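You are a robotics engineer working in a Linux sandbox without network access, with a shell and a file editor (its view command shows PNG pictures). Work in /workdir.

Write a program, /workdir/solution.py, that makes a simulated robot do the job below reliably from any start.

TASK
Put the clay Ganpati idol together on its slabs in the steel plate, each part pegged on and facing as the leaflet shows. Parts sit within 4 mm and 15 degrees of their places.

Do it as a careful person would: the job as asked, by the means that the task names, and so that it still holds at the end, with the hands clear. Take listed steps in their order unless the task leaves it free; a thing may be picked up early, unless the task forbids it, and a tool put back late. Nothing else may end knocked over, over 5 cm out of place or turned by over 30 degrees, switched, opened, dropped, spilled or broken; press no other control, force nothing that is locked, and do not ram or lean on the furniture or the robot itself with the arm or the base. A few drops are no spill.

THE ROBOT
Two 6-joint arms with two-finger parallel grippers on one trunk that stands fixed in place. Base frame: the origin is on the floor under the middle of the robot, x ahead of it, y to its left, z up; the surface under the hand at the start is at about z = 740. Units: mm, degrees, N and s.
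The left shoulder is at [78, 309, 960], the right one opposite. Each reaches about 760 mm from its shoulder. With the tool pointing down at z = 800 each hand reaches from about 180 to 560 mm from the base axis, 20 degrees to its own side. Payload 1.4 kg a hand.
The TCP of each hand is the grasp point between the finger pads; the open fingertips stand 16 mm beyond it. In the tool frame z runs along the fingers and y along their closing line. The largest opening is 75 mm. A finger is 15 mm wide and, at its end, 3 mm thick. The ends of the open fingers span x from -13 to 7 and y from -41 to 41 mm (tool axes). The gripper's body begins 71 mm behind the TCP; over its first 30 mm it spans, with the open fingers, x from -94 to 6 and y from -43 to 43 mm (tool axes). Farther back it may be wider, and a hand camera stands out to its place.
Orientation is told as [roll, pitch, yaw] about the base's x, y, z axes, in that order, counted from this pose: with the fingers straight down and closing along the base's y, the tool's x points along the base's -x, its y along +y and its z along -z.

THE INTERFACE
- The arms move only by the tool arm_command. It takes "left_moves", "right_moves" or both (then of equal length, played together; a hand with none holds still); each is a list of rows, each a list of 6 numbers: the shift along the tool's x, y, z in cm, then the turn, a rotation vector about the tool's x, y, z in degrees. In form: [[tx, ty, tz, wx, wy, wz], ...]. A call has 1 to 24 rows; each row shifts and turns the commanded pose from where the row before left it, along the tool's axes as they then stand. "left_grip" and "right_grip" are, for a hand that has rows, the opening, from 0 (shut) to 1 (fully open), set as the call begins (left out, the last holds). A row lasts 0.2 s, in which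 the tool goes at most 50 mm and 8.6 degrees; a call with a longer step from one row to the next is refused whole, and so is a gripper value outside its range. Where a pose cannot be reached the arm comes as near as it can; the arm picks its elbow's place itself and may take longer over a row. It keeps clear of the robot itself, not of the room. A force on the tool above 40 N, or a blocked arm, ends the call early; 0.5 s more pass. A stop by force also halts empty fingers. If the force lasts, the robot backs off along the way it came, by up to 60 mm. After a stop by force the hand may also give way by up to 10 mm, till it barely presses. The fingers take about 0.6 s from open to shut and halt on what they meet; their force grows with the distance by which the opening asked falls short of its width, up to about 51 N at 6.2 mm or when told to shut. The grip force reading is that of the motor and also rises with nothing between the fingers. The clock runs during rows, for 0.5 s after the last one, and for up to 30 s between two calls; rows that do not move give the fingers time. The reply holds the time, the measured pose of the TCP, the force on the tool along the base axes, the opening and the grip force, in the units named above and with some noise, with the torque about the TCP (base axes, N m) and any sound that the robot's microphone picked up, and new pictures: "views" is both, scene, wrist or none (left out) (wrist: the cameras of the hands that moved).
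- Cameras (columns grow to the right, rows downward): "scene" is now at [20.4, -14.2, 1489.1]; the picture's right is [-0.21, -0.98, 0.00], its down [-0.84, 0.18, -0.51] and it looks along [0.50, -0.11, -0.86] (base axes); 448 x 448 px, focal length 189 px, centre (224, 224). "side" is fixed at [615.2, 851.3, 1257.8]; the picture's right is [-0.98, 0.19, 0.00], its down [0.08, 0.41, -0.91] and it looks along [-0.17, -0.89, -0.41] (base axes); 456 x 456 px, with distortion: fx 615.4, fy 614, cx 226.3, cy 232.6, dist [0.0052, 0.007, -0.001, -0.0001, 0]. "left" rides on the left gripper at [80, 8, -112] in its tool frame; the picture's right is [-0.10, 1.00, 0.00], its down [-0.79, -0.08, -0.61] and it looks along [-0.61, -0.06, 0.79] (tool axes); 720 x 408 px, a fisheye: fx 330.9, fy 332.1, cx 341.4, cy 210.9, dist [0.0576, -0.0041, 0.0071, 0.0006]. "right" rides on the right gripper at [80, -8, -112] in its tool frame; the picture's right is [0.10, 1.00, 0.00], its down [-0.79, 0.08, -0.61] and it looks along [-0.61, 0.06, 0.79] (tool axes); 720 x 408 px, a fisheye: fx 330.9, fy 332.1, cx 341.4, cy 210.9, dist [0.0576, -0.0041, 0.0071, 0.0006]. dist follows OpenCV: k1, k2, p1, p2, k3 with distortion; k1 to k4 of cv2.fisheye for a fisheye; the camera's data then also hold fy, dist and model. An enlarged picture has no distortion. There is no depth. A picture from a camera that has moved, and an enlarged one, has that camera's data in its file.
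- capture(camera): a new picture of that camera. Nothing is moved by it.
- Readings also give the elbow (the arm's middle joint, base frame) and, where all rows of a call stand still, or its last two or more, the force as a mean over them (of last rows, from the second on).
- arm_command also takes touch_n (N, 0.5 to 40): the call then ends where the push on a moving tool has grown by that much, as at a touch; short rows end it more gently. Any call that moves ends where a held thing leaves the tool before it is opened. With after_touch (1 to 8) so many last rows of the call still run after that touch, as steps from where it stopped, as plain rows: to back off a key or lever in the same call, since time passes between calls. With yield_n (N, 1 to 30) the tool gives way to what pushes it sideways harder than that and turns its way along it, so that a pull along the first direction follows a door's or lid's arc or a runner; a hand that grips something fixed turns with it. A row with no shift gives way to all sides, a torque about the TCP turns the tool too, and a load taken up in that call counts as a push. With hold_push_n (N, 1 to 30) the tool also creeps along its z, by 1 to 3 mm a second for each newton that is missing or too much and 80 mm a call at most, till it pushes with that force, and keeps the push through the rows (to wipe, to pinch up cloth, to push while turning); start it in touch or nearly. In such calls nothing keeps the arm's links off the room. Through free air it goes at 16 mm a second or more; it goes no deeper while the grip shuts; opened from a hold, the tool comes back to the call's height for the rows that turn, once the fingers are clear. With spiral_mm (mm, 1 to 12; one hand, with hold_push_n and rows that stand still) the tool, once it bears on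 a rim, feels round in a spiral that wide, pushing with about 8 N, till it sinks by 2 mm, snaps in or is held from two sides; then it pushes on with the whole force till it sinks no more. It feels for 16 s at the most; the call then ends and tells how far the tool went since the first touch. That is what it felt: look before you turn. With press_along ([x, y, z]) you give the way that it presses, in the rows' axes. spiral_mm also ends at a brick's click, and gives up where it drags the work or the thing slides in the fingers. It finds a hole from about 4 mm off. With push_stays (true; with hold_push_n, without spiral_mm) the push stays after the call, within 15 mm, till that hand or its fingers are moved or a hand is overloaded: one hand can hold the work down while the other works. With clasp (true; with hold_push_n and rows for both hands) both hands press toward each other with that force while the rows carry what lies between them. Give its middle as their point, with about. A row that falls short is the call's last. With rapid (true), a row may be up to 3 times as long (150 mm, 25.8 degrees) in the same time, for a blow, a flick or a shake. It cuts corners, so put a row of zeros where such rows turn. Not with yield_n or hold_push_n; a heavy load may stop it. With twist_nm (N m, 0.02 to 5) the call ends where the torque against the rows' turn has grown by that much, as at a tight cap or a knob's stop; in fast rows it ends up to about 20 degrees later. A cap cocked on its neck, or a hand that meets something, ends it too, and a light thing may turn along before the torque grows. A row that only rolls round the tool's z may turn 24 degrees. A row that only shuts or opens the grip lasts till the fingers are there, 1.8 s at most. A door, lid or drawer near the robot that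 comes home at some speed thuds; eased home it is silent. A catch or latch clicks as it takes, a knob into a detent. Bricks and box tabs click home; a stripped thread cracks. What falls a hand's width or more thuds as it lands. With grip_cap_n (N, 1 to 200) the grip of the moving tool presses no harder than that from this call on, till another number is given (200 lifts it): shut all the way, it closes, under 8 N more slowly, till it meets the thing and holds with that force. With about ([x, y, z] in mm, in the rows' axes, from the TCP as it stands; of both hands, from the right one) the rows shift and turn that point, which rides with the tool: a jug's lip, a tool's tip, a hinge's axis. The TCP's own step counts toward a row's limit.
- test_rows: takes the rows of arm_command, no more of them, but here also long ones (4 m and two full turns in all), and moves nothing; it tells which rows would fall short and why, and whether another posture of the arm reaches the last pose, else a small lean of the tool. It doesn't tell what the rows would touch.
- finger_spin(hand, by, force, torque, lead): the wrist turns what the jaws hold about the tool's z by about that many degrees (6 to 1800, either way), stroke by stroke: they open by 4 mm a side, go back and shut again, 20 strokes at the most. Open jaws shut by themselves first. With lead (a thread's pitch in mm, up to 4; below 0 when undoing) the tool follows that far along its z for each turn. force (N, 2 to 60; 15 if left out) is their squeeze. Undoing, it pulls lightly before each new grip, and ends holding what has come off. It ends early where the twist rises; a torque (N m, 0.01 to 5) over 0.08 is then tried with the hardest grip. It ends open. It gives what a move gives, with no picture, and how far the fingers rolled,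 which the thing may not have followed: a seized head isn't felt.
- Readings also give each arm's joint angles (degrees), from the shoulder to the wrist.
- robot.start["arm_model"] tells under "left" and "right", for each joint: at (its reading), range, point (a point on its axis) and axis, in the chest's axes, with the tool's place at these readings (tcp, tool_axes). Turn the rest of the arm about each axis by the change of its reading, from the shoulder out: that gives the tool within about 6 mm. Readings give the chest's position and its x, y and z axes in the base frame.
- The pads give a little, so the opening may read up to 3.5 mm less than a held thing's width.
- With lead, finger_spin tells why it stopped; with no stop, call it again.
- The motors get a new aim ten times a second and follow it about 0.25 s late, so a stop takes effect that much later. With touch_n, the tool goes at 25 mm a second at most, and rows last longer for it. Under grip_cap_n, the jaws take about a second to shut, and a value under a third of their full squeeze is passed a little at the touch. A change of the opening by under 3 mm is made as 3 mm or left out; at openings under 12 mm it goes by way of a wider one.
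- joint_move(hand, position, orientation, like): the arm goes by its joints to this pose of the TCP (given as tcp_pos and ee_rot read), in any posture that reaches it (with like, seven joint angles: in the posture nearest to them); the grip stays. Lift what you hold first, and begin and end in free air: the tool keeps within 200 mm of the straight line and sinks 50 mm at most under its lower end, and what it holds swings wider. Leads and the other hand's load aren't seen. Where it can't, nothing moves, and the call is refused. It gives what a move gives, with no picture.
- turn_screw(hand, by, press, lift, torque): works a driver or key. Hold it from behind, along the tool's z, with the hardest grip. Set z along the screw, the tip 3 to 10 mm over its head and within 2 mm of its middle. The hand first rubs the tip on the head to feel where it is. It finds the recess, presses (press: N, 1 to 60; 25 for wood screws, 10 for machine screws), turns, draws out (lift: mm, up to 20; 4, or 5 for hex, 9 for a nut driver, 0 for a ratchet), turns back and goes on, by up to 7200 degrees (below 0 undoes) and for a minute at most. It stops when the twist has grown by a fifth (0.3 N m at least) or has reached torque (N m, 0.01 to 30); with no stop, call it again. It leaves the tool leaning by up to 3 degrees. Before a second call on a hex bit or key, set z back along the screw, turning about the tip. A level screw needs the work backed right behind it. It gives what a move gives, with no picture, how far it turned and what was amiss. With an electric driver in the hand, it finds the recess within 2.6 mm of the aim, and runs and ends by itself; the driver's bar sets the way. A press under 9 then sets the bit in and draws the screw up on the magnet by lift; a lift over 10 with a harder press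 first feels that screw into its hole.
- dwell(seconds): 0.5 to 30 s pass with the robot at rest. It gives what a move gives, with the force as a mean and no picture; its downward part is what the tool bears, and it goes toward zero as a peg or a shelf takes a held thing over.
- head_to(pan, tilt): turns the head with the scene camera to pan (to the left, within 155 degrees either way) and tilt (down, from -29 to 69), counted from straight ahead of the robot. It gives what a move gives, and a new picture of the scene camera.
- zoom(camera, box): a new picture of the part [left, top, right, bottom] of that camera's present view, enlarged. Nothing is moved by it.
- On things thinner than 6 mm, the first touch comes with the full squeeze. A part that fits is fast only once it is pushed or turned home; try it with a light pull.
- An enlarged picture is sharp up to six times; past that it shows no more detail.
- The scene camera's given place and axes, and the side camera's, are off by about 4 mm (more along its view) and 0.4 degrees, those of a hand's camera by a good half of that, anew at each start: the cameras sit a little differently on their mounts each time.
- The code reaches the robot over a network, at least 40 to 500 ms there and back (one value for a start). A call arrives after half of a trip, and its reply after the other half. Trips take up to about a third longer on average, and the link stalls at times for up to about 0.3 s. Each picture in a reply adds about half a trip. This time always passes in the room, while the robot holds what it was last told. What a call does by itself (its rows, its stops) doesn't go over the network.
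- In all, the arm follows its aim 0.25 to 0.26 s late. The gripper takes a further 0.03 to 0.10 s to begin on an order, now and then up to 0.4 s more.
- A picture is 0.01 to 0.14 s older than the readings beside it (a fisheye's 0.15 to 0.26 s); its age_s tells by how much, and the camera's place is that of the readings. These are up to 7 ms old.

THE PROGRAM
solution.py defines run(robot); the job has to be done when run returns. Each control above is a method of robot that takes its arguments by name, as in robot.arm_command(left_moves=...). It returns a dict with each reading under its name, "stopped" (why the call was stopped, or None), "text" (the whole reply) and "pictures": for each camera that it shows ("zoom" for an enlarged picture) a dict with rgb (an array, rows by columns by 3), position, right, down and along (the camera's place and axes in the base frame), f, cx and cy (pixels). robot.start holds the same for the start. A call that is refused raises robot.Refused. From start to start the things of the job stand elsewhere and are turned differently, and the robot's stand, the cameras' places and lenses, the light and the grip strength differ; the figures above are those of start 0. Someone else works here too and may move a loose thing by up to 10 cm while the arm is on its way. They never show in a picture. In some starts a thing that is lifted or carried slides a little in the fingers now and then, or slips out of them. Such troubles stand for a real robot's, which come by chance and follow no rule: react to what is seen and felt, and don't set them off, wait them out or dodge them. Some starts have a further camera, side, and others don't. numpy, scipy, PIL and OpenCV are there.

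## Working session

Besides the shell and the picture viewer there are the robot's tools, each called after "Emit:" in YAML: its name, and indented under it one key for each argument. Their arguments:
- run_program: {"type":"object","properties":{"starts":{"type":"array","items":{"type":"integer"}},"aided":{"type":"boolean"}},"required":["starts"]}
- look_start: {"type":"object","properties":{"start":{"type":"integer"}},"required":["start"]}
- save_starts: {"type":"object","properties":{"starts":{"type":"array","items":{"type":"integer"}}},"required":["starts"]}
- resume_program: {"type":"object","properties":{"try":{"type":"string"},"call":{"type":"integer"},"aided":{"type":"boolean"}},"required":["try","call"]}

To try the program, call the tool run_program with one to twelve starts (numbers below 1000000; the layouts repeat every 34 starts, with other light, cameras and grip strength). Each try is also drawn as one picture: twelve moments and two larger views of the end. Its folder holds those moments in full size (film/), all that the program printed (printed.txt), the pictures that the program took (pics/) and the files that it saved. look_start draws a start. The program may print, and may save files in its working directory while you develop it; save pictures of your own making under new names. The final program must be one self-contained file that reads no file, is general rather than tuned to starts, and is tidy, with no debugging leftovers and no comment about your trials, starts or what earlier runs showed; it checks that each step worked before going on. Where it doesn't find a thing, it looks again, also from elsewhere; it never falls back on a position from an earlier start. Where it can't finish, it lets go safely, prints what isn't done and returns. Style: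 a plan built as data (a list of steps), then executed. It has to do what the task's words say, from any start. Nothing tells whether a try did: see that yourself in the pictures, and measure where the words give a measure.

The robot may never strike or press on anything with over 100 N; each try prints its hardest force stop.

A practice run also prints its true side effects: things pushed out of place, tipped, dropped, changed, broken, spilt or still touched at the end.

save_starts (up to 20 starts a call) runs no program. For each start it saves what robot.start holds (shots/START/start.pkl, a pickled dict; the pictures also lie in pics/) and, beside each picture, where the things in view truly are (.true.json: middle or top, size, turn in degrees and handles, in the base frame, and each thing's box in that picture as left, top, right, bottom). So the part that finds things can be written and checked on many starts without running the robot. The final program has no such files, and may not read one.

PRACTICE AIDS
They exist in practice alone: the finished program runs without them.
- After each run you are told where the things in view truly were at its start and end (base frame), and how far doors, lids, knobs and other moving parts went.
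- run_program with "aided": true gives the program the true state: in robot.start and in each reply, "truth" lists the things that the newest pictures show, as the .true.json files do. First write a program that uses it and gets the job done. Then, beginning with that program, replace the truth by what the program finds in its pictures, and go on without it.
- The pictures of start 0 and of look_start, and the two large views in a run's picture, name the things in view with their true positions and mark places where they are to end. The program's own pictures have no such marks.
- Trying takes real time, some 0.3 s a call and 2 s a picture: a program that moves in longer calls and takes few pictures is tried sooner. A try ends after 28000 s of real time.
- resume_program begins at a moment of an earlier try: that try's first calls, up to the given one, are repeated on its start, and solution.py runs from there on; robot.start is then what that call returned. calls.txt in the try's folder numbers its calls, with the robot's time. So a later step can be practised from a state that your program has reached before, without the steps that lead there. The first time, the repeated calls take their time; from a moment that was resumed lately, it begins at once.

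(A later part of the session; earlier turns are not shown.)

View /workdir/tmp/a.png

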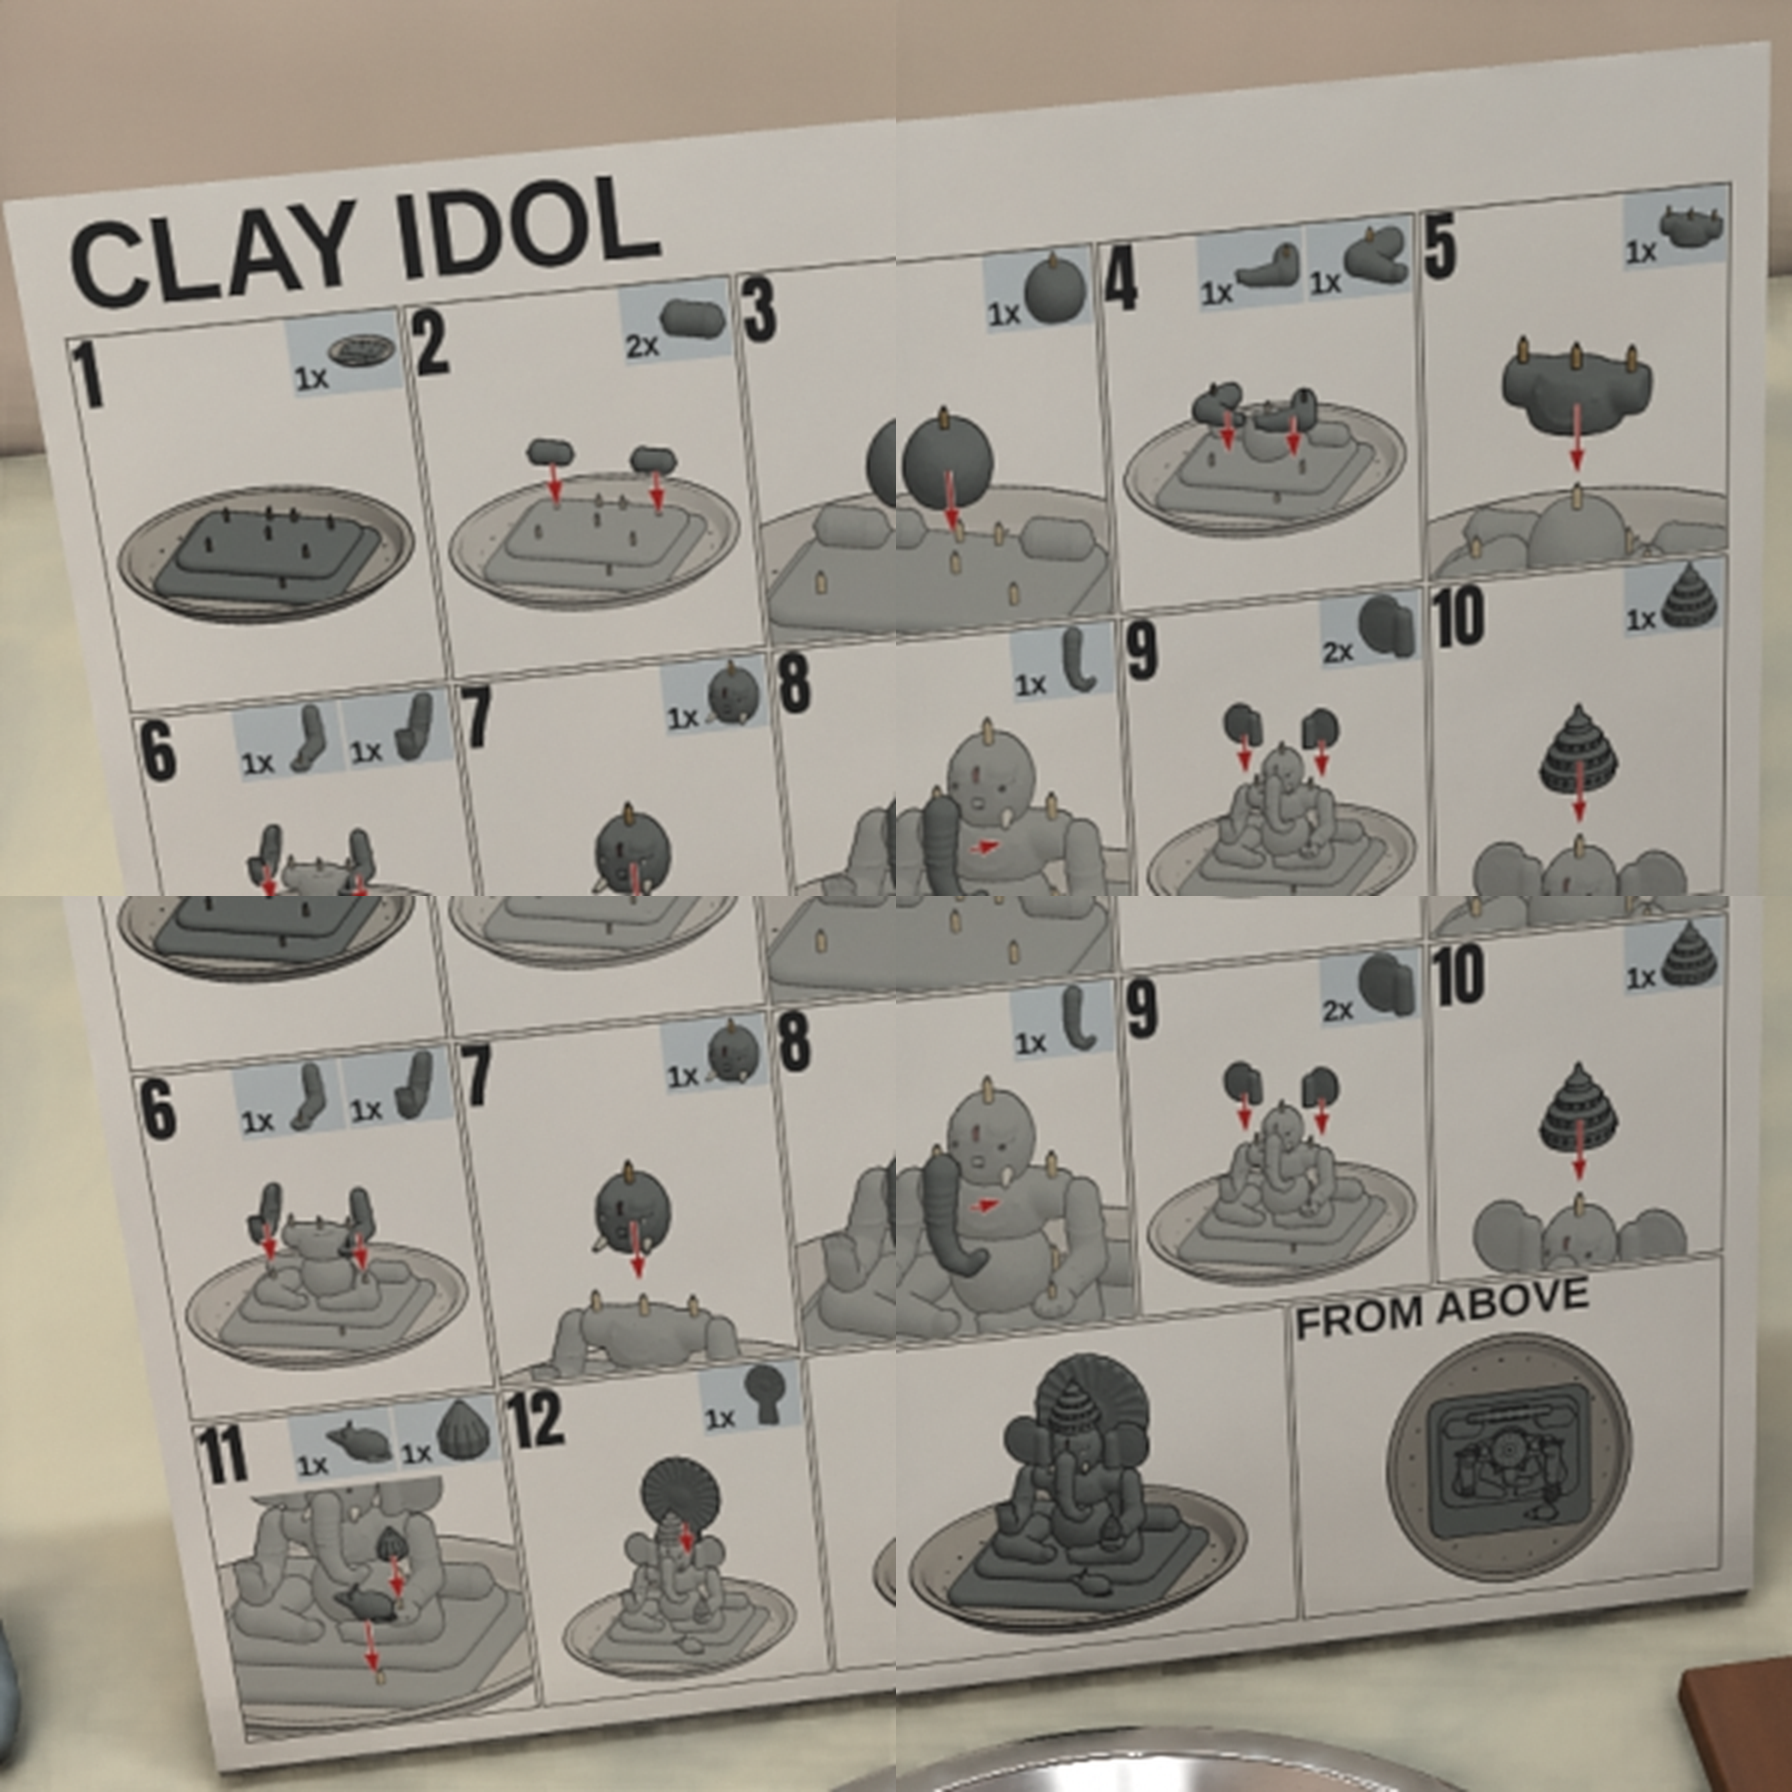

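View /workdir/tmp/b.png

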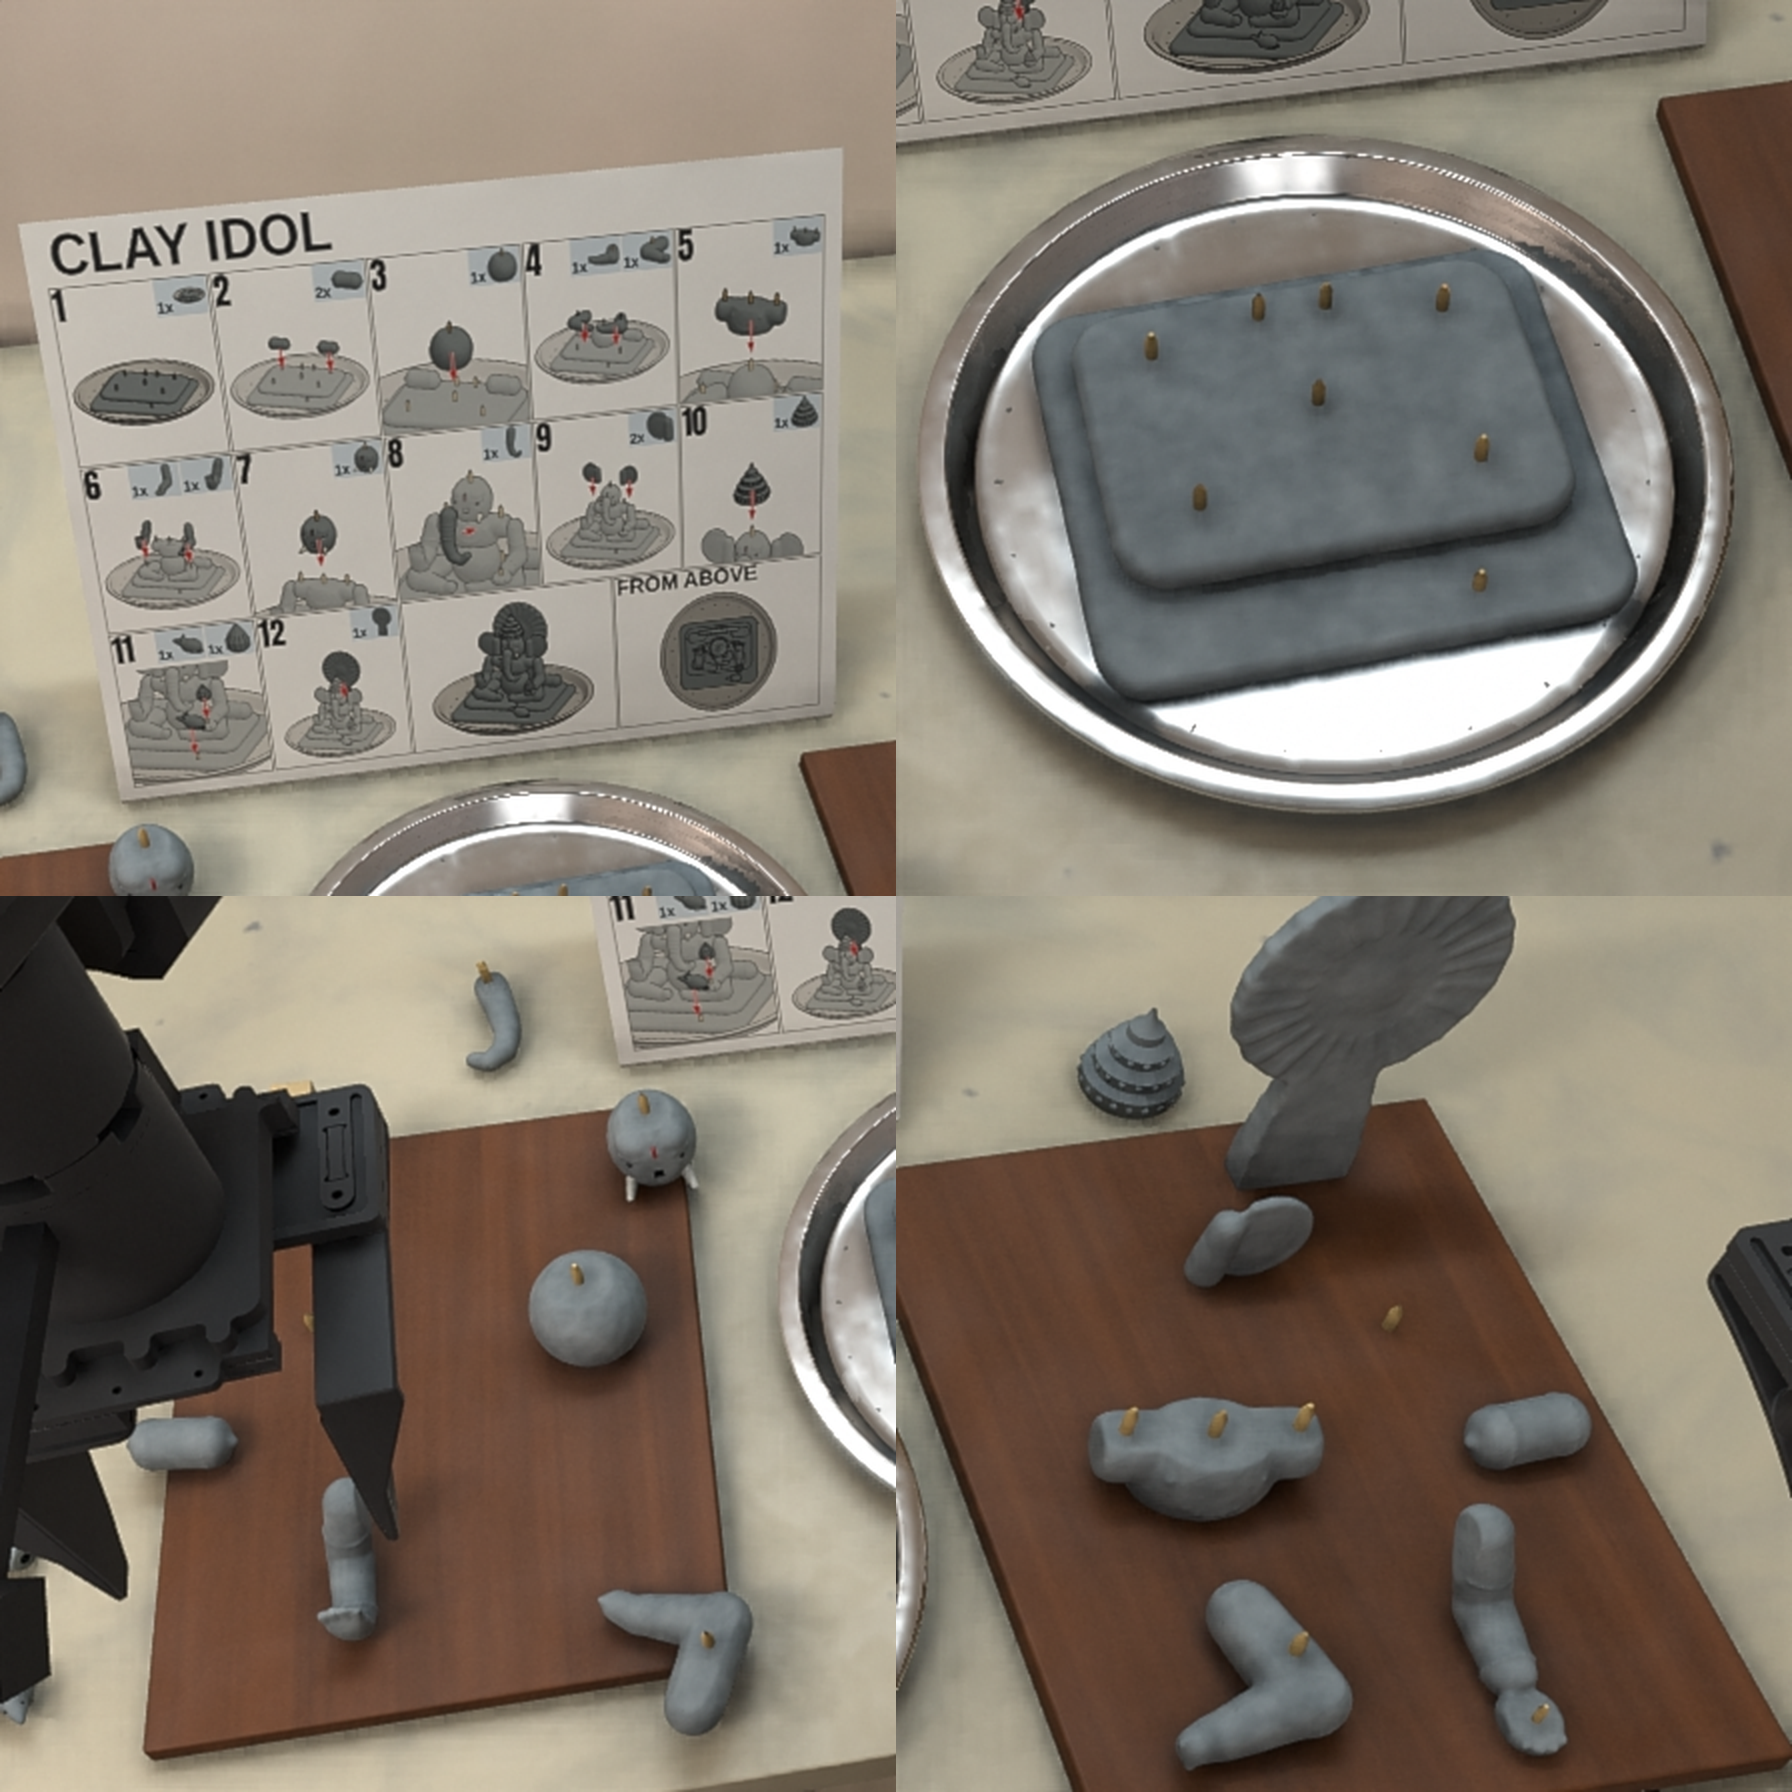

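View /workdir/runs/003_start1/film.png

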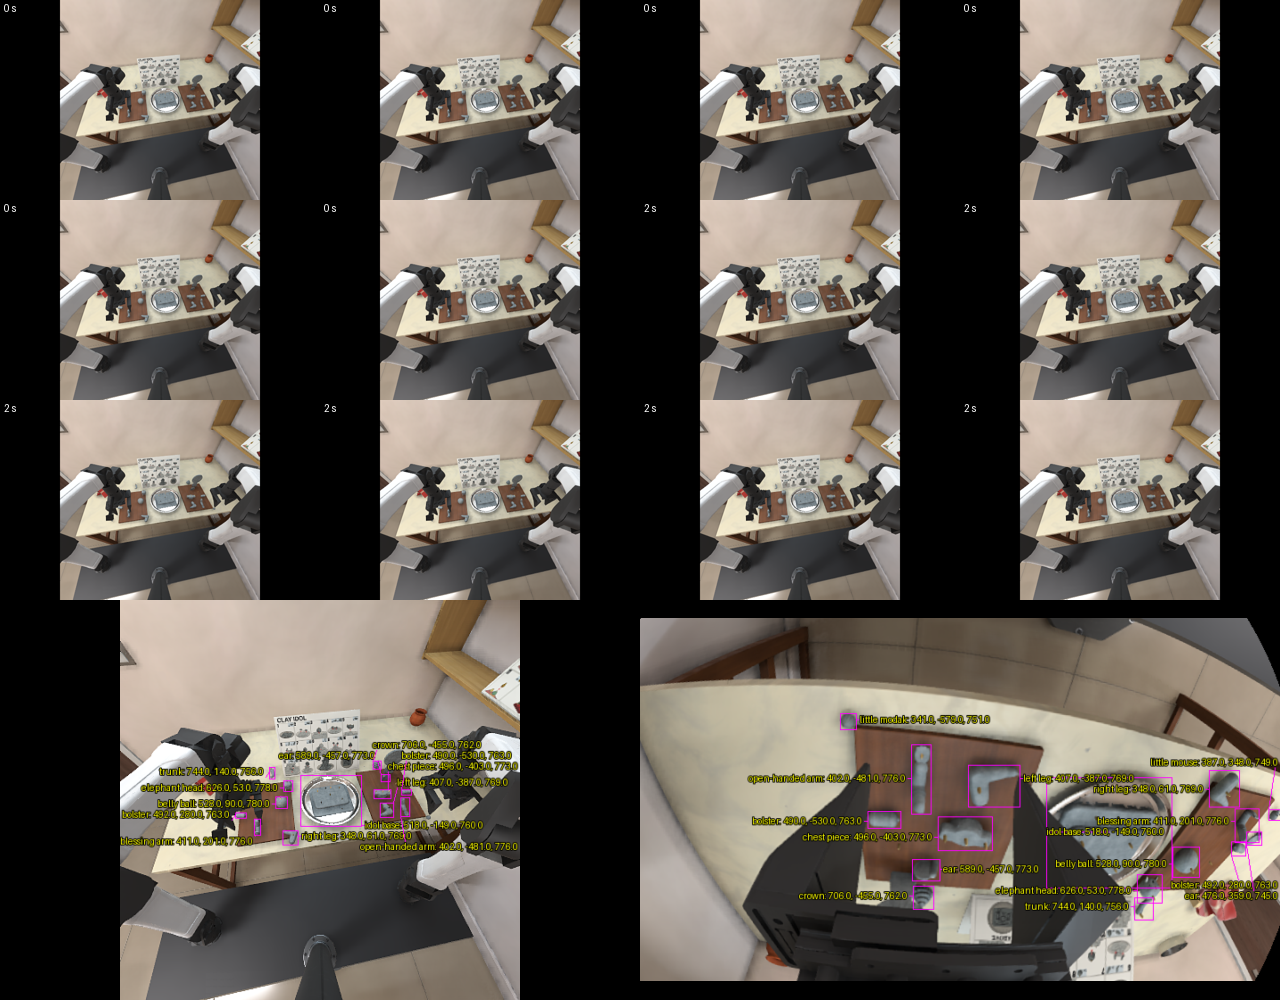

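```bash
cd /workdir; cat > tmp/dist.py <<'EOF'
import json,glob,collections
D=collections.defaultdict(list)
for s in range(20):
    seen={}
    for f in sorted(glob.glob(f'shots/{s}/pics/*.true.json')):
        j=json.load(open(f))
        for t in j['things']:
            seen[(t['name'],tuple(t['centre']))]=t
        if s==0: print(f,[k for k in j], len(j['things']))
    b=[t for t in seen.values() if t['name']=='idol base'][0]
    for t in seen.values():
        D[t['name']].append((s,t,b))
for n,l in D.items():
    print(n,set(tuple(t['size']) for s,t,b in l))
    print('  '+' | '.join(f"{s}:{t['centre'][0]:.0f},{t['centre'][1]:.0f},{t['centre'][2]-b['foot_top_z'][0]:.0f} y{t['yaw']:.0f} t{t['tilt']}"+(f" z{b['foot_top_z'][0]:.0f}" if n=='idol base' else '') for s,t,b in l))
EOF
python3 tmp/dist.py; ls shots/*/pics/000_side.png | wc -l
```

```text
shots/0/pics/000_left.true.json ['time_s', 'things'] 16
shots/0/pics/000_right.true.json ['time_s', 'things'] 16
shots/0/pics/000_scene.true.json ['time_s', 'things'] 16
shots/0/pics/000_side.true.json ['time_s', 'things'] 16
idol base {(300.0, 300.0, 40.0)}
  0:475,-196,20 y-89 t0 z740 | 1:518,-149,20 y-88 t0 z740 | 2:515,-148,20 y-92 t0 z740 | 3:533,-240,20 y-90 t0 z740 | 4:414,-251,20 y-89 t0 z740 | 5:427,-147,20 y-88 t0 z740 | 6:433,-140,20 y-90 t0 z740 | 7:481,-247,20 y-90 t0 z740 | 8:510,-90,20 y-89 t0 z740 | 9:433,-140,20 y-90 t0 z740 | 10:409,-252,20 y-90 t0 z740 | 11:476,-238,20 y-90 t0 z740 | 12:524,-137,20 y-90 t0 z740 | 13:422,-149,20 y-91 t0 z740 | 14:417,-181,20 y-89 t0 z740 | 15:489,-80,20 y-89 t0 z740 | 16:417,-243,20 y-93 t0 z740 | 17:504,-144,20 y-92 t0 z740 | 18:433,-190,20 y-90 t0 z740 | 19:483,-140,20 y-90 t0 z740
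belly ball {(56.0, 56.0, 56.0)}
  0:478,40,40 y-90 t0 | 1:528,90,40 y-90 t0 | 2:528,90,40 y-90 t0 | 3:511,-13,40 y-90 t0 | 4:428,-10,40 y-90 t0 | 5:428,90,40 y-90 t0 | 6:428,90,40 y-90 t0 | 7:478,-10,40 y-90 t0 | 8:528,140,40 y-90 t0 | 9:428,90,40 y-90 t0 | 10:428,-10,40 y-90 t0 | 11:473,-8,40 y-88 t0 | 12:525,91,40 y-90 t0 | 13:428,90,40 y-90 t0 | 14:420,44,40 y-91 t0 | 15:528,140,40 y-90 t0 | 16:408,-9,40 y-92 t0 | 17:516,89,40 y-90 t0 | 18:428,40,40 y-90 t0 | 19:478,90,40 y-90 t0
chest piece {(81.0, 44.0, 42.0)}
  0:479,-447,33 y-78 t0 | 1:496,-403,33 y-98 t0 | 2:522,-430,33 y-82 t0 | 3:563,-449,33 y153 t0 | 4:409,-481,33 y77 t0 | 5:459,-457,33 y90 t0 | 6:421,-356,33 y-29 t0 | 7:478,-485,33 y-78 t0 | 8:510,-377,33 y-124 t0 | 9:412,-381,33 y6 t0 | 10:434,-465,33 y19 t0 | 11:478,-485,33 y-78 t0 | 12:508,-350,33 y75 t0 | 13:428,-385,33 y-78 t0 | 14:464,-425,33 y14 t0 | 15:524,-302,33 y-82 t0 | 16:380,-550,33 y-85 t0 | 17:496,-394,33 y-113 t0 | 18:418,-422,33 y124 t0 | 19:530,-375,33 y-152 t0
right leg {(65.0, 70.0, 34.0)}
  0:274,16,19 y156 t25 | 1:348,61,29 y89 t0 | 2:388,127,29 y174 t0 | 3:385,-35,29 y8 t0 | 4:242,-27,28 y-76 t36 | 5:298,97,29 y148 t0 | 6:237,76,26 y-113 t18 | 7:357,7,29 y-84 t0 | 8:370,135,29 y-28 t0 | 9:290,125,29 y-77 t0 | 10:259,18,29 y-82 t0 | 11:315,-7,29 y-62 t0 | 12:350,164,29 y153 t0 | 13:268,84,29 y159 t0 | 14:285,65,29 y144 t0 | 15:333,133,24 y109 t21 | 16:292,-18,29 y-13 t0 | 17:395,106,29 y-84 t0 | 18:242,94,28 y-28 t24 | 19:333,86,29 y98 t0
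blessing arm {(23.0, 64.0, 48.0)}
  0:333,289,24 y82 t0 | 1:411,201,36 y-90 t0 | 2:410,274,36 y-93 t0 | 3:350,86,36 y-31 t0 | 4:256,93,36 y-114 t0 | 5:347,341,24 y-73 t0 | 6:334,200,36 y-23 t0 | 7:513,222,24 y-58 t0 | 8:388,360,24 y134 t0 | 9:284,232,36 y-67 t0 | 10:255,208,24 y88 t0 | 11:459,125,36 y151 t0 | 12:438,340,24 y-142 t0 | 13:406,272,36 y175 t0 | 14:473,211,36 y82 t0 | 15:494,324,36 y108 t0 | 16:266,106,36 y7 t0 | 17:452,352,24 y24 t0 | 18:310,194,36 y-19 t0 | 19:417,345,24 y66 t0
bolster {(46.0, 23.0, 21.0)}
  0:485,199,23 y-9 t0 | 0:438,-559,23 y-23 t0 | 1:492,280,23 y-97 t0 | 1:490,-530,23 y-86 t0 | 2:392,354,11 y70 t0 | 2:490,-530,23 y-86 t0 | 3:589,224,11 y9 t0 | 3:523,-585,23 y79 t0 | 4:357,231,11 y63 t0 | 4:405,-634,23 y-86 t0 | 5:479,305,17 y96 t23 | 5:302,-529,23 y-21 t0 | 6:301,315,11 y178 t0 | 6:391,-527,23 y-83 t0 | 7:302,137,23 y-31 t0 | 7:441,-610,23 y4 t0 | 8:357,301,23 y-174 t0 | 8:492,-466,23 y-7 t0 | 9:400,332,11 y57 t0 | 9:406,-486,23 y-5 t0 | 10:350,203,17 y-127 t27 | 10:390,-630,23 y-86 t0 | 11:335,202,17 y-114 t25 | 11:503,-559,23 y-164 t0 | 12:360,338,11 y13 t0 | 12:521,-467,23 y3 t0 | 13:369,349,11 y153 t0 | 13:396,-491,23 y-119 t0 | 14:372,145,23 y108 t0 | 14:491,-501,23 y-75 t0 | 15:570,248,23 y-176 t0 | 15:504,-383,23 y-34 t0 | 16:279,263,11 y-135 t0 | 16:390,-630,23 y-86 t0 | 17:380,248,23 y113 t0 | 17:502,-486,23 y39 t0 | 18:328,305,11 y118 t0 | 18:375,-583,23 y-88 t0 | 19:478,189,23 y-176 t0 | 19:476,-453,23 y-102 t0
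ear {(43.0, 15.0, 44.0)}
  0:435,265,5 y167 t94 | 0:533,-400,33 y99 t6 | 1:476,359,5 y-39 t94 | 1:589,-457,33 y-93 t6 | 2:545,320,5 y100 t94 | 2:565,-506,33 y141 t6 | 3:487,96,33 y13 t6 | 3:587,-628,33 y-74 t6 | 4:418,160,33 y179 t6 | 4:474,-599,33 y-36 t6 | 5:223,214,10 y-137 t116 | 5:351,-538,33 y-95 t6 | 6:429,341,5 y-65 t94 | 6:418,-469,33 y152 t6 | 7:392,242,5 y-95 t94 | 7:496,-562,33 y22 t6 | 8:539,254,33 y158 t6 | 8:555,-479,33 y146 t6 | 9:268,366,5 y46 t94 | 9:483,-519,33 y-109 t6 | 10:432,221,5 y-107 t94 | 10:472,-544,33 y-165 t6 | 11:478,226,5 y175 t93 | 11:435,-625,33 y-9 t6 | 12:473,244,33 y176 t6 | 12:583,-516,33 y-164 t6 | 13:280,248,33 y-142 t6 | 13:453,-520,33 y-90 t3 | 14:344,322,5 y18 t94 | 14:430,-588,33 y-61 t6 | 15:527,365,5 y137 t94 | 15:558,-476,33 y112 t6 | 16:428,155,33 y-17 t6 | 16:461,-583,33 y-70 t6 | 17:545,187,33 y-42 t6 | 17:549,-536,33 y-17 t6 | 18:240,310,5 y37 t94 | 18:412,-505,33 y104 t6 | 19:552,338,5 y-43 t94 | 19:422,-458,33 y93 t6
left leg {(65.0, 70.0, 34.0)}
  0:372,-429,29 y33 t0 | 1:407,-387,29 y-96 t0 | 2:431,-367,29 y94 t0 | 3:404,-498,29 y-11 t0 | 4:323,-491,29 y-96 t0 | 5:281,-399,29 y-21 t0 | 6:312,-348,29 y-64 t0 | 7:386,-504,29 y-140 t0 | 8:398,-356,29 y-76 t0 | 9:311,-376,29 y-95 t0 | 10:324,-490,29 y-128 t0 | 11:375,-498,29 y121 t0 | 12:392,-366,29 y116 t0 | 13:300,-369,29 y6 t0 | 14:335,-408,29 y-166 t0 | 15:404,-331,29 y-99 t0 | 16:294,-490,29 y165 t0 | 17:400,-352,29 y176 t0 | 18:297,-437,29 y-98 t0 | 19:348,-355,29 y35 t0
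open-handed arm {(23.0, 82.0, 48.0)}
  0:353,-543,36 y-90 t0 | 1:402,-481,36 y-90 t0 | 2:402,-481,36 y-90 t0 | 3:402,-581,36 y-90 t0 | 4:317,-585,36 y-90 t0 | 5:302,-481,36 y-90 t0 | 6:301,-483,36 y-87 t0 | 7:352,-581,36 y-90 t0 | 8:402,-431,36 y-90 t0 | 9:307,-471,36 y-89 t0 | 10:302,-581,36 y-90 t0 | 11:352,-581,36 y-90 t0 | 12:398,-487,36 y-87 t0 | 13:302,-481,36 y-90 t0 | 14:302,-531,36 y-90 t0 | 15:394,-425,36 y-93 t0 | 16:302,-581,36 y-90 t0 | 17:402,-481,36 y-90 t0 | 18:288,-531,36 y-92 t0 | 19:352,-481,36 y-90 t0
elephant head {(45.0, 52.0, 53.0)}
  0:685,66,27 y-27 t0 | 1:626,53,38 y-85 t0 | 2:688,221,29 y-163 t10 | 3:727,42,27 y39 t0 | 4:515,-34,38 y75 t0 | 5:559,152,38 y-78 t0 | 6:544,154,38 y117 t0 | 7:605,-39,38 y7 t0 | 8:648,155,38 y14 t0 | 9:539,141,38 y104 t0 | 10:543,12,38 y-160 t0 | 11:544,104,38 y105 t0 | 12:655,131,38 y21 t0 | 13:505,60,38 y-3 t0 | 14:585,87,31 y76 t27 | 15:723,237,26 y112 t0 | 16:608,103,27 y-113 t0 | 17:617,186,38 y90 t0 | 18:621,167,27 y-177 t0 | 19:559,54,38 y-113 t0
trunk {(38.0, 40.0, 61.0)}
  0:516,125,28 y-61 t101 | 1:744,140,16 y104 t101 | 2:563,211,28 y-152 t101 | 3:623,149,31 y-72 t88 | 4:589,123,16 y-169 t101 | 5:551,252,23 y74 t61 | 6:614,92,16 y-18 t101 | 7:604,83,25 y-3 t77 | 8:756,282,16 y123 t101 | 9:631,272,16 y132 t101 | 10:599,187,16 y166 t101 | 11:633,89,10 y28 t54 | 12:751,234,16 y104 t101 | 13:517,169,31 y-41 t88 | 14:586,205,11 y24 t53 | 15:656,230,16 y-69 t69 | 16:600,-5,6 y35 t105 | 17:706,161,16 y-10 t101 | 18:502,242,28 y129 t101 | 19:714,110,16 y82 t101
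crown {(43.0, 43.0, 44.0)}
  0:679,-526,22 y-91 t0 | 1:706,-455,22 y-130 t0 | 2:623,-360,34 y-90 t0 | 3:732,-547,22 y111 t0 | 4:540,-465,34 y-90 t0 | 5:523,-360,34 y-90 t0 | 6:517,-352,34 y-87 t0 | 7:656,-494,22 y102 t0 | 8:623,-310,34 y-90 t0 | 9:527,-346,34 y-89 t0 | 10:624,-515,22 y172 t0 | 11:666,-513,22 y-41 t0 | 12:735,-451,22 y-90 t0 | 13:523,-360,34 y-90 t0 | 14:612,-498,22 y-167 t0 | 15:621,-314,34 y-93 t0 | 16:523,-460,34 y-90 t0 | 17:623,-360,34 y-90 t0 | 18:514,-418,34 y-92 t0 | 19:656,-416,22 y76 t0
little modak {(19.0, 19.0, 22.0)}
  0:372,-610,23 y117 t0 | 1:341,-579,11 y-126 t0 | 2:371,-519,23 y-156 t0 | 3:349,-665,23 y-162 t0 | 4:343,-640,23 y-176 t0 | 5:252,-516,23 y-99 t0 | 6:262,-522,23 y-105 t0 | 7:284,-668,12 y80 t44 | 8:442,-506,23 y-88 t0 | 9:331,-556,23 y106 t0 | 10:236,-623,12 y-73 t47 | 11:300,-683,11 y174 t0 | 12:482,-555,23 y177 t0 | 13:383,-548,23 y-11 t0 | 14:283,-595,23 y-90 t0 | 15:376,-525,11 y-26 t0 | 16:253,-657,23 y33 t0 | 17:470,-548,23 y-11 t0 | 18:273,-617,23 y-91 t0 | 19:398,-536,23 y124 t0
little mouse {(40.0, 18.0, 19.0)}
  0:303,221,21 y-162 t0 | 1:387,348,9 y25 t0 | 2:472,271,21 y-81 t0 | 3:550,118,21 y-117 t0 | 4:448,101,21 y-62 t0 | 5:375,195,21 y-158 t0 | 6:245,351,9 y-66 t0 | 7:425,209,10 y-109 t19 | 8:461,399,9 y3 t0 | 9:411,270,21 y57 t0 | 10:433,124,21 y-83 t0 | 11:356,145,21 y12 t0 | 12:490,188,21 y73 t0 | 13:283,361,9 y-58 t0 | 14:268,179,21 y175 t0 | 15:361,363,9 y101 t0 | 16:348,161,21 y-125 t0 | 17:521,344,9 y-60 t0 | 18:462,259,8 y-9 t106 | 19:413,282,21 y113 t0
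20
```

```bash
cd /workdir; cat > tmp/arm.py <<'EOF'
import pickle,numpy as np
from scipy.spatial.transform import Rotation as R
np.set_printoptions(precision=2,suppress=True,linewidth=200)
for s in (0,1,2,7):
  d=pickle.load(open(f'shots/{s}/start.pkl','rb'))
  for h in ('left','right'):
    m=d['arm_model'][h]
    P=np.array(m['point']);A=np.array(m['axis']);at=np.array(m['at'])
    ref=np.array([0,0,0,90,0,90,0.])
    tcp=np.array(m['tcp']);ax=np.array(m['tool_axes'])
    for i in range(7):
        if i==2: continue
        r=R.from_rotvec(A[i]/np.linalg.norm(A[i])*np.radians(ref[i]-at[i]))
        P[i+1:]=r.apply(P[i+1:]-P[i])+P[i];A[i+1:]=r.apply(A[i+1:]);tcp=r.apply(tcp-P[i])+P[i];ax=r.apply(ax)
    print(s,h,P[[0,1,3,4,5,6]].ravel(),tcp); 
    if s==0: print(A.ravel(),ax.ravel())
  print(d['chest position'],d['head pan, tilt'],d['pictures']['scene']['f'],d['pictures']['scene']['position'],[ (k,d['pictures'][k]['f'],d['pictures'][k]['cx'],d['pictures'][k]['cy'],d['pictures'][k]['dist']) for k in ('left','right')])
EOF
python3 tmp/arm.py
python3 -c "
from PIL import Image
im=Image.new('RGB',(5*330,4*200))
for s in range(20):
    im.paste(Image.open(f'shots/{s}/pics/000_scene.png').crop((60,110,390,310)),((s%5)*330,(s//5)*200))
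im.save('tmp/a.png')"
```

```text
0 left [ 60.   300.   -40.9   80.   300.01  -0.    79.99 299.99 263.99 325.01 299.94 323.95 399.01 300.02 363.49 434.31 299.97 323.99] [565.29 299.94 279.99]
[ 0.  0. -1.  0.  1.  0.  0.  0.  0.  0.  1.  0.  0.  1. -0.  0. -0.  1. -1.  0.  0.] [-0.  0. -1.  0.  1.  0.  1. -0. -0.]
0 right [  60.   -300.    -40.9    80.02 -299.97    0.     80.05 -300.01  263.97  325.03 -299.98  324.01  399.01 -300.04  363.51  434.34 -300.    323.98] [ 565.33 -300.07  280.  ]
[ 0.  0.  1.  0.  1.  0.  0.  0.  0.  0.  1. -0.  0.  1. -0.  0.  0. -1.  1. -0.  0.] [ 0.  0. -1.  0.  1. -0.  1. -0.  0.]
[0.1, 0.0, 960.2] [-12.1, 59.4] 189.1 [  20.4  -14.2 1489.1] [('left', 330.9, 341.4, 210.9, array([ 0.06, -0.  ,  0.01,  0.  ])), ('right', 330.9, 341.4, 210.9, array([ 0.06, -0.  ,  0.01,  0.  ]))]
1 left [ 60.   300.   -40.9   79.99 299.98   0.    80.03 300.   263.98 324.98 299.99 324.   398.98 300.   363.54 434.28 300.06 324.05] [565.28 300.   280.05]
1 right [  60.   -300.    -40.9    79.97 -300.01    0.     80.02 -299.94  264.03  324.99 -300.    324.04  399.05 -300.    363.55  434.3  -299.98  324.03] [ 565.29 -300.06  280.04]
[0.1, -0.0, 960.2] [-10.1, 55.9] 202.9 [  24.8  -12.6 1493.5] [('left', 330.9, 341.4, 210.9, array([ 0.06, -0.  ,  0.01,  0.  ])), ('right', 330.9, 341.4, 210.9, array([ 0.06, -0.  ,  0.01,  0.  ]))]
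2 left [ 60.   300.   -40.9   80.   299.97   0.    79.94 299.96 264.02 324.98 300.01 324.03 398.97 300.03 363.56 434.29 300.01 324.08] [565.34 300.02 280.03]
2 right [  60.   -300.    -40.9    80.03 -299.95    0.     79.97 -300.04  264.01  324.98 -299.95  324.04  398.94 -300.01  363.57  434.29 -300.03  324.02] [ 565.31 -300.09  280.07]
[-0.1, -0.1, 959.9] [-5.6, 51.5] 168.7 [  30.    -7.5 1499.1] [('left', 330.9, 341.4, 210.9, array([ 0.06, -0.  ,  0.01,  0.  ])), ('right', 330.9, 341.4, 210.9, array([ 0.06, -0.  ,  0.01,  0.  ]))]
7 left [ 60.   300.   -40.9   80.01 299.94   0.    80.03 299.97 264.01 324.96 299.95 323.99 398.94 299.97 363.57 434.26 299.92 324.04] [565.24 299.95 280.09]
7 right [  60.   -300.    -40.9    79.98 -300.01    0.     80.02 -300.03  263.97  324.98 -300.    323.94  398.91 -300.03  363.45  434.28 -299.99  324.01] [ 565.2  -300.03  279.97]
[-0.2, -0.0, 959.9] [-18.4, 61.4] 230.1 [  16.4  -20.8 1486.9] [('left', 330.9, 341.4, 210.9, array([ 0.06, -0.  ,  0.01,  0.  ])), ('right', 330.9, 341.4, 210.9, array([ 0.06, -0.  ,  0.01,  0.  ]))]
```

View /workdir/tmp/a.png

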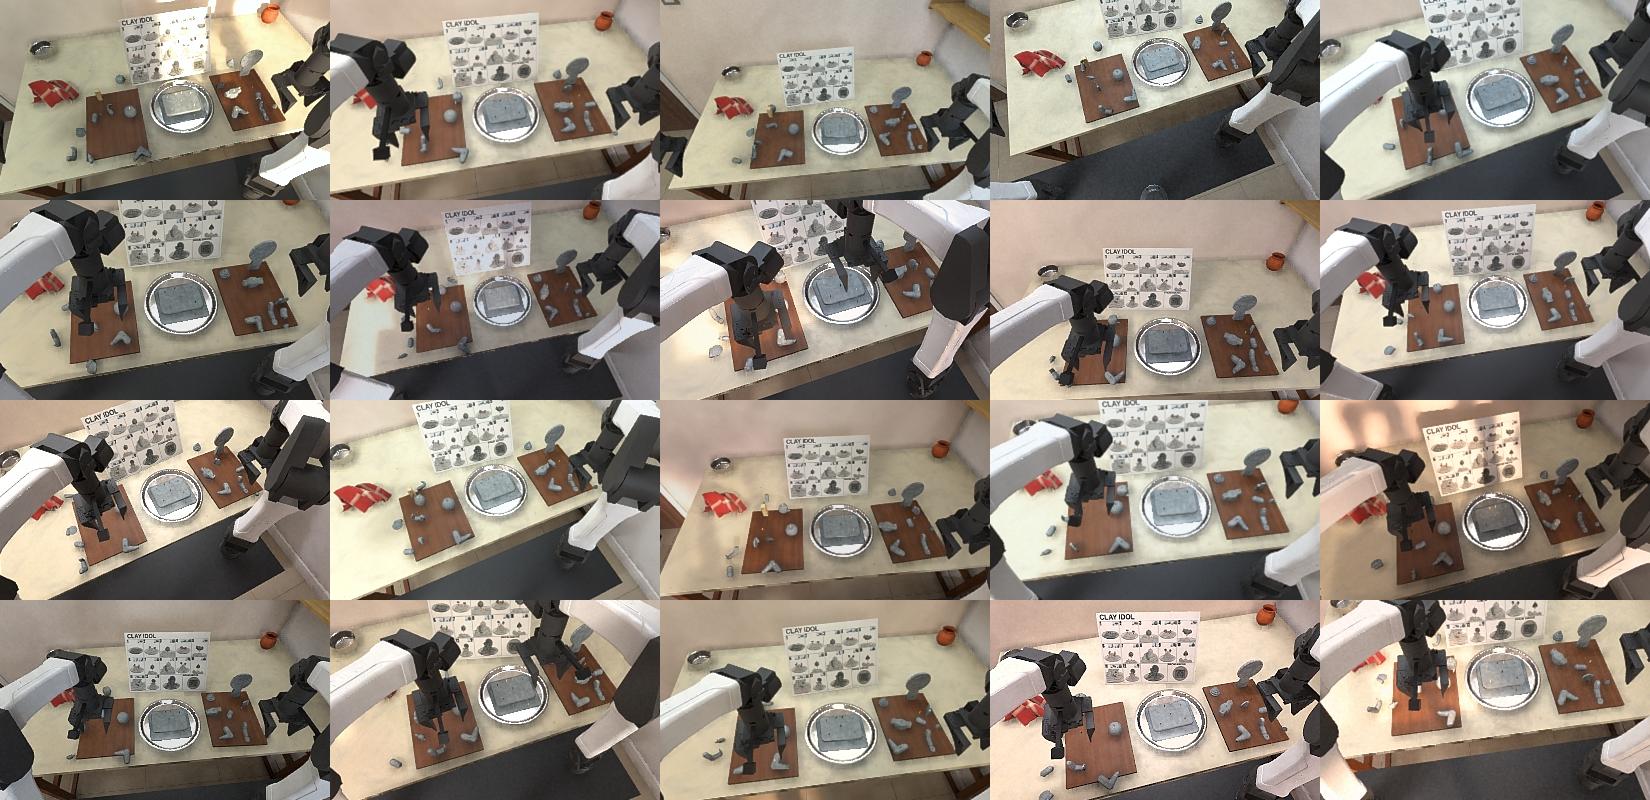

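```bash
mkdir -p /workdir/dev; cd /workdir; cat > dev/kin.py <<'EOF'
import numpy as np
import cv2
from scipy.spatial.transform import Rotation

# ------------------------------------------------------------------ poses

def unit(v):
    v = np.asarray(v, float)
    return v / np.linalg.norm(v, axis=-1, keepdims=True)


def rot(axis, degrees):
    """Rotation matrix about an axis (a vector, or 'x', 'y', 'z')."""
    axis = np.eye(3)['xyz'.index(axis)] if isinstance(axis, str) else unit(axis)
    return Rotation.from_rotvec(axis * np.radians(degrees)).as_matrix()


def pose(R=np.eye(3), p=(0, 0, 0)):
    T = np.eye(4)
    T[:3, :3], T[:3, 3] = R, p
    return T


def inv(T):
    return pose(T[:3, :3].T, -T[:3, :3].T @ T[:3, 3])


def apply(T, points):
    return np.asarray(points, float) @ T[:3, :3].T + T[:3, 3]


def shifted(T, by):
    return pose(T[:3, :3], T[:3, 3] + np.asarray(by, float))


def rotvec(R):
    """Rotation vector in degrees."""
    return np.degrees(Rotation.from_matrix(R).as_rotvec())


def turn(vector):
    return Rotation.from_rotvec(np.radians(vector)).as_matrix()


DOWN = np.diag([-1.0, 1.0, -1.0])
SHOULDER = {'left': np.array([60.0, 300.0, 960.0]), 'right': np.array([60.0, -300.0, 960.0])}
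FLANGE = np.array([[0, 0, 1.0], [0, 1, 0], [-1, 0, 0]])
LIMITS = np.array([[-148, 148], [-88, 118], [2, 175], [-88, 88], [-88, 88], [-118, 118.0]])


def read_pose(reply, hand):
    R = Rotation.from_euler('xyz', reply[hand + '_ee_rot'], degrees=True).as_matrix() @ DOWN
    return pose(R, reply[hand + '_tcp_pos'])


def read_joints(reply, hand):
    a = reply[hand + '_joint angles']
    s = 1 if hand == 'left' else -1
    return np.array([-s * a[0], a[1], a[3], a[4], s * (a[5] - 90), -s * a[6]])


def frames(hand, q):
    T = pose(rot('z', q[0]), SHOULDER[hand])
    out = [T]
    for axis, angle, offset in (('y', q[1], (20, 0, 0)), ('y', q[2] - 90, (0, 0, 264)), ('y', q[3], (245, 0, 60)),
                                ('z', q[4], (74, 0, 0)), ('x', q[5], (0, 0, 0))):
        T = T @ pose(rot(axis, angle), offset)
        out.append(T)
    return out + [T @ pose(FLANGE, (166.3, 0, -44))]


def fk(hand, q):
    return frames(hand, q)[-1]


def ik(hand, T):
    """Joint angles for tool poses (..., 4, 4), and the margin in degrees to the nearest limit."""
    R, p = T[..., :3, :3], T[..., :3, 3]
    w = p - 166.3 * R[..., 2] - 44 * R[..., 0] - SHOULDER[hand]
    q1 = np.arctan2(w[..., 1], w[..., 0])
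    M = R @ FLANGE.T
    c, s = np.cos(q1)[..., None], np.sin(q1)[..., None]
    n0, n1, n2 = c * M[..., 0, :] + s * M[..., 1, :], c * M[..., 1, :] - s * M[..., 0, :], M[..., 2, :]
    q5 = np.arcsin(np.clip(n1[..., 0], -1, 1))
    q6 = np.arctan2(-n1[..., 2], n1[..., 1])
    pitch = np.arctan2(-n2[..., 0], n0[..., 0])
    r = np.hypot(w[..., 0], w[..., 1]) - 20 - 74 * np.cos(pitch)
    h = w[..., 2] + 74 * np.sin(pitch)
    upper, fore = 264.0, np.hypot(245, 60)
    cos_bend = (r * r + h * h - upper ** 2 - fore ** 2) / (2 * upper * fore)
    bend = np.arccos(np.clip(cos_bend, -1, 1))
    q2 = np.arctan2(r, h) - np.arctan2(fore * np.sin(bend), upper + fore * np.cos(bend))
    q3 = bend + np.arctan2(60, 245)
    q4 = (pitch - q2 - q3 + np.pi / 2 + np.pi) % (2 * np.pi) - np.pi
    q = np.degrees(np.stack([q1, q2, q3, q4, q5, q6], -1))
    margin = np.minimum(q - LIMITS[:, 0], LIMITS[:, 1] - q).min(-1)
    stretch = np.where(cos_bend < 1, np.degrees(bend) - 12, -12 - 100 * (cos_bend - 1))
    return q, np.minimum(margin, stretch)


def down_pose(p, yaw=0, tilt=0):
    return pose(rot('z', yaw) @ rot('y', -tilt) @ DOWN, p)


def rows_between(A, B, mm=45, deg=8):
    D = inv(A) @ B
    w = rotvec(D[:3, :3])
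    n = int(max(1, np.ceil(np.linalg.norm(D[:3, 3]) / mm), np.ceil(np.linalg.norm(w) / deg)))
    step = turn(w / n)
    rows, R = [], np.eye(3)
    for _ in range(n):
        rows.append([*(R.T @ D[:3, 3] / n / 10), *(w / n)])
        R = R @ step
    return [[float(x) for x in r] for r in rows]
EOF
cat > solution.py <<'EOF'
import sys,os,time
print(os.getcwd(), os.listdir('.'))
EOF
cat dev/kin.py >> solution.py
cat >> solution.py <<'EOF'
np.set_printoptions(precision=1,suppress=True,linewidth=200)
def run(robot):
    cmd={h:read_pose(robot.start,h) for h in ('left','right')}
    def rep(tag,r,h):
        T=read_pose(r,h); q=read_joints(r,h); F=fk(h,q)
        print(tag,'t',r['t'],'read-cmd',T[:3,3]-cmd[h][:3,3],rotvec(T[:3,:3]@cmd[h][:3,:3].T),'dq',q-ik(h,cmd[h])[0],'fk',F[:3,3]-T[:3,3],'F',r[h+'_ft_force'],r['stopped'])
    def go(h,T,tag='',**k):
        rows=rows_between(cmd[h],T)
        t=time.time()
        for i in range(0,len(rows),24):
            r=robot.arm_command(**{h+'_moves':rows[i:i+24]},**k)
        cmd[h]=T
        rep(tag+' %.1fs'%(time.time()-t),r,h); return r
    go('left',down_pose((150,550,1000),70),'parkL')
    h='right'
    r=go(h,down_pose((400,-200,900),10),'a'); print(r['text'])
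    for i in range(3): go(h,cmd[h],'zero')
    for i in range(6): go(h,shifted(cmd[h],(1,0,0)),'+x1')
    for i in range(8): go(h,shifted(cmd[h],(-1,0,0)),'-x1')
    for i in range(6): go(h,shifted(cmd[h],(0,1,0)),'+y1')
    for i in range(8): go(h,shifted(cmd[h],(0,-1,0)),'-y1')
    for i in range(4): go(h,shifted(cmd[h],(0,0,3)),'+z3')
    for i in range(6): go(h,shifted(cmd[h],(0,0,-3)),'-z3')
    for i in range(3): rep('dwell',robot.dwell(seconds=2),h)
    go(h,down_pose((480,-150,860),10,20),'b',views='wrist')
    t=time.time();robot.zoom(camera='right',box=[240,60,440,260]);print(time.time()-t)
    t=time.time();r=robot.zoom(camera='right',box=[200,100,500,270]);print(time.time()-t,{k:(v.shape if k=='rgb' else v) for k,v in r['pictures']['zoom'].items()},r.keys())
    t=time.time();robot.capture(camera='scene');print(time.time()-t)
    t=time.time();robot.zoom(camera='scene',box=[150,120,300,270]);print(time.time()-t)
    t=time.time();robot.zoom(camera='side',box=[150,0,456,306]);print(time.time()-t)
EOF
```

```text
(no output)
```

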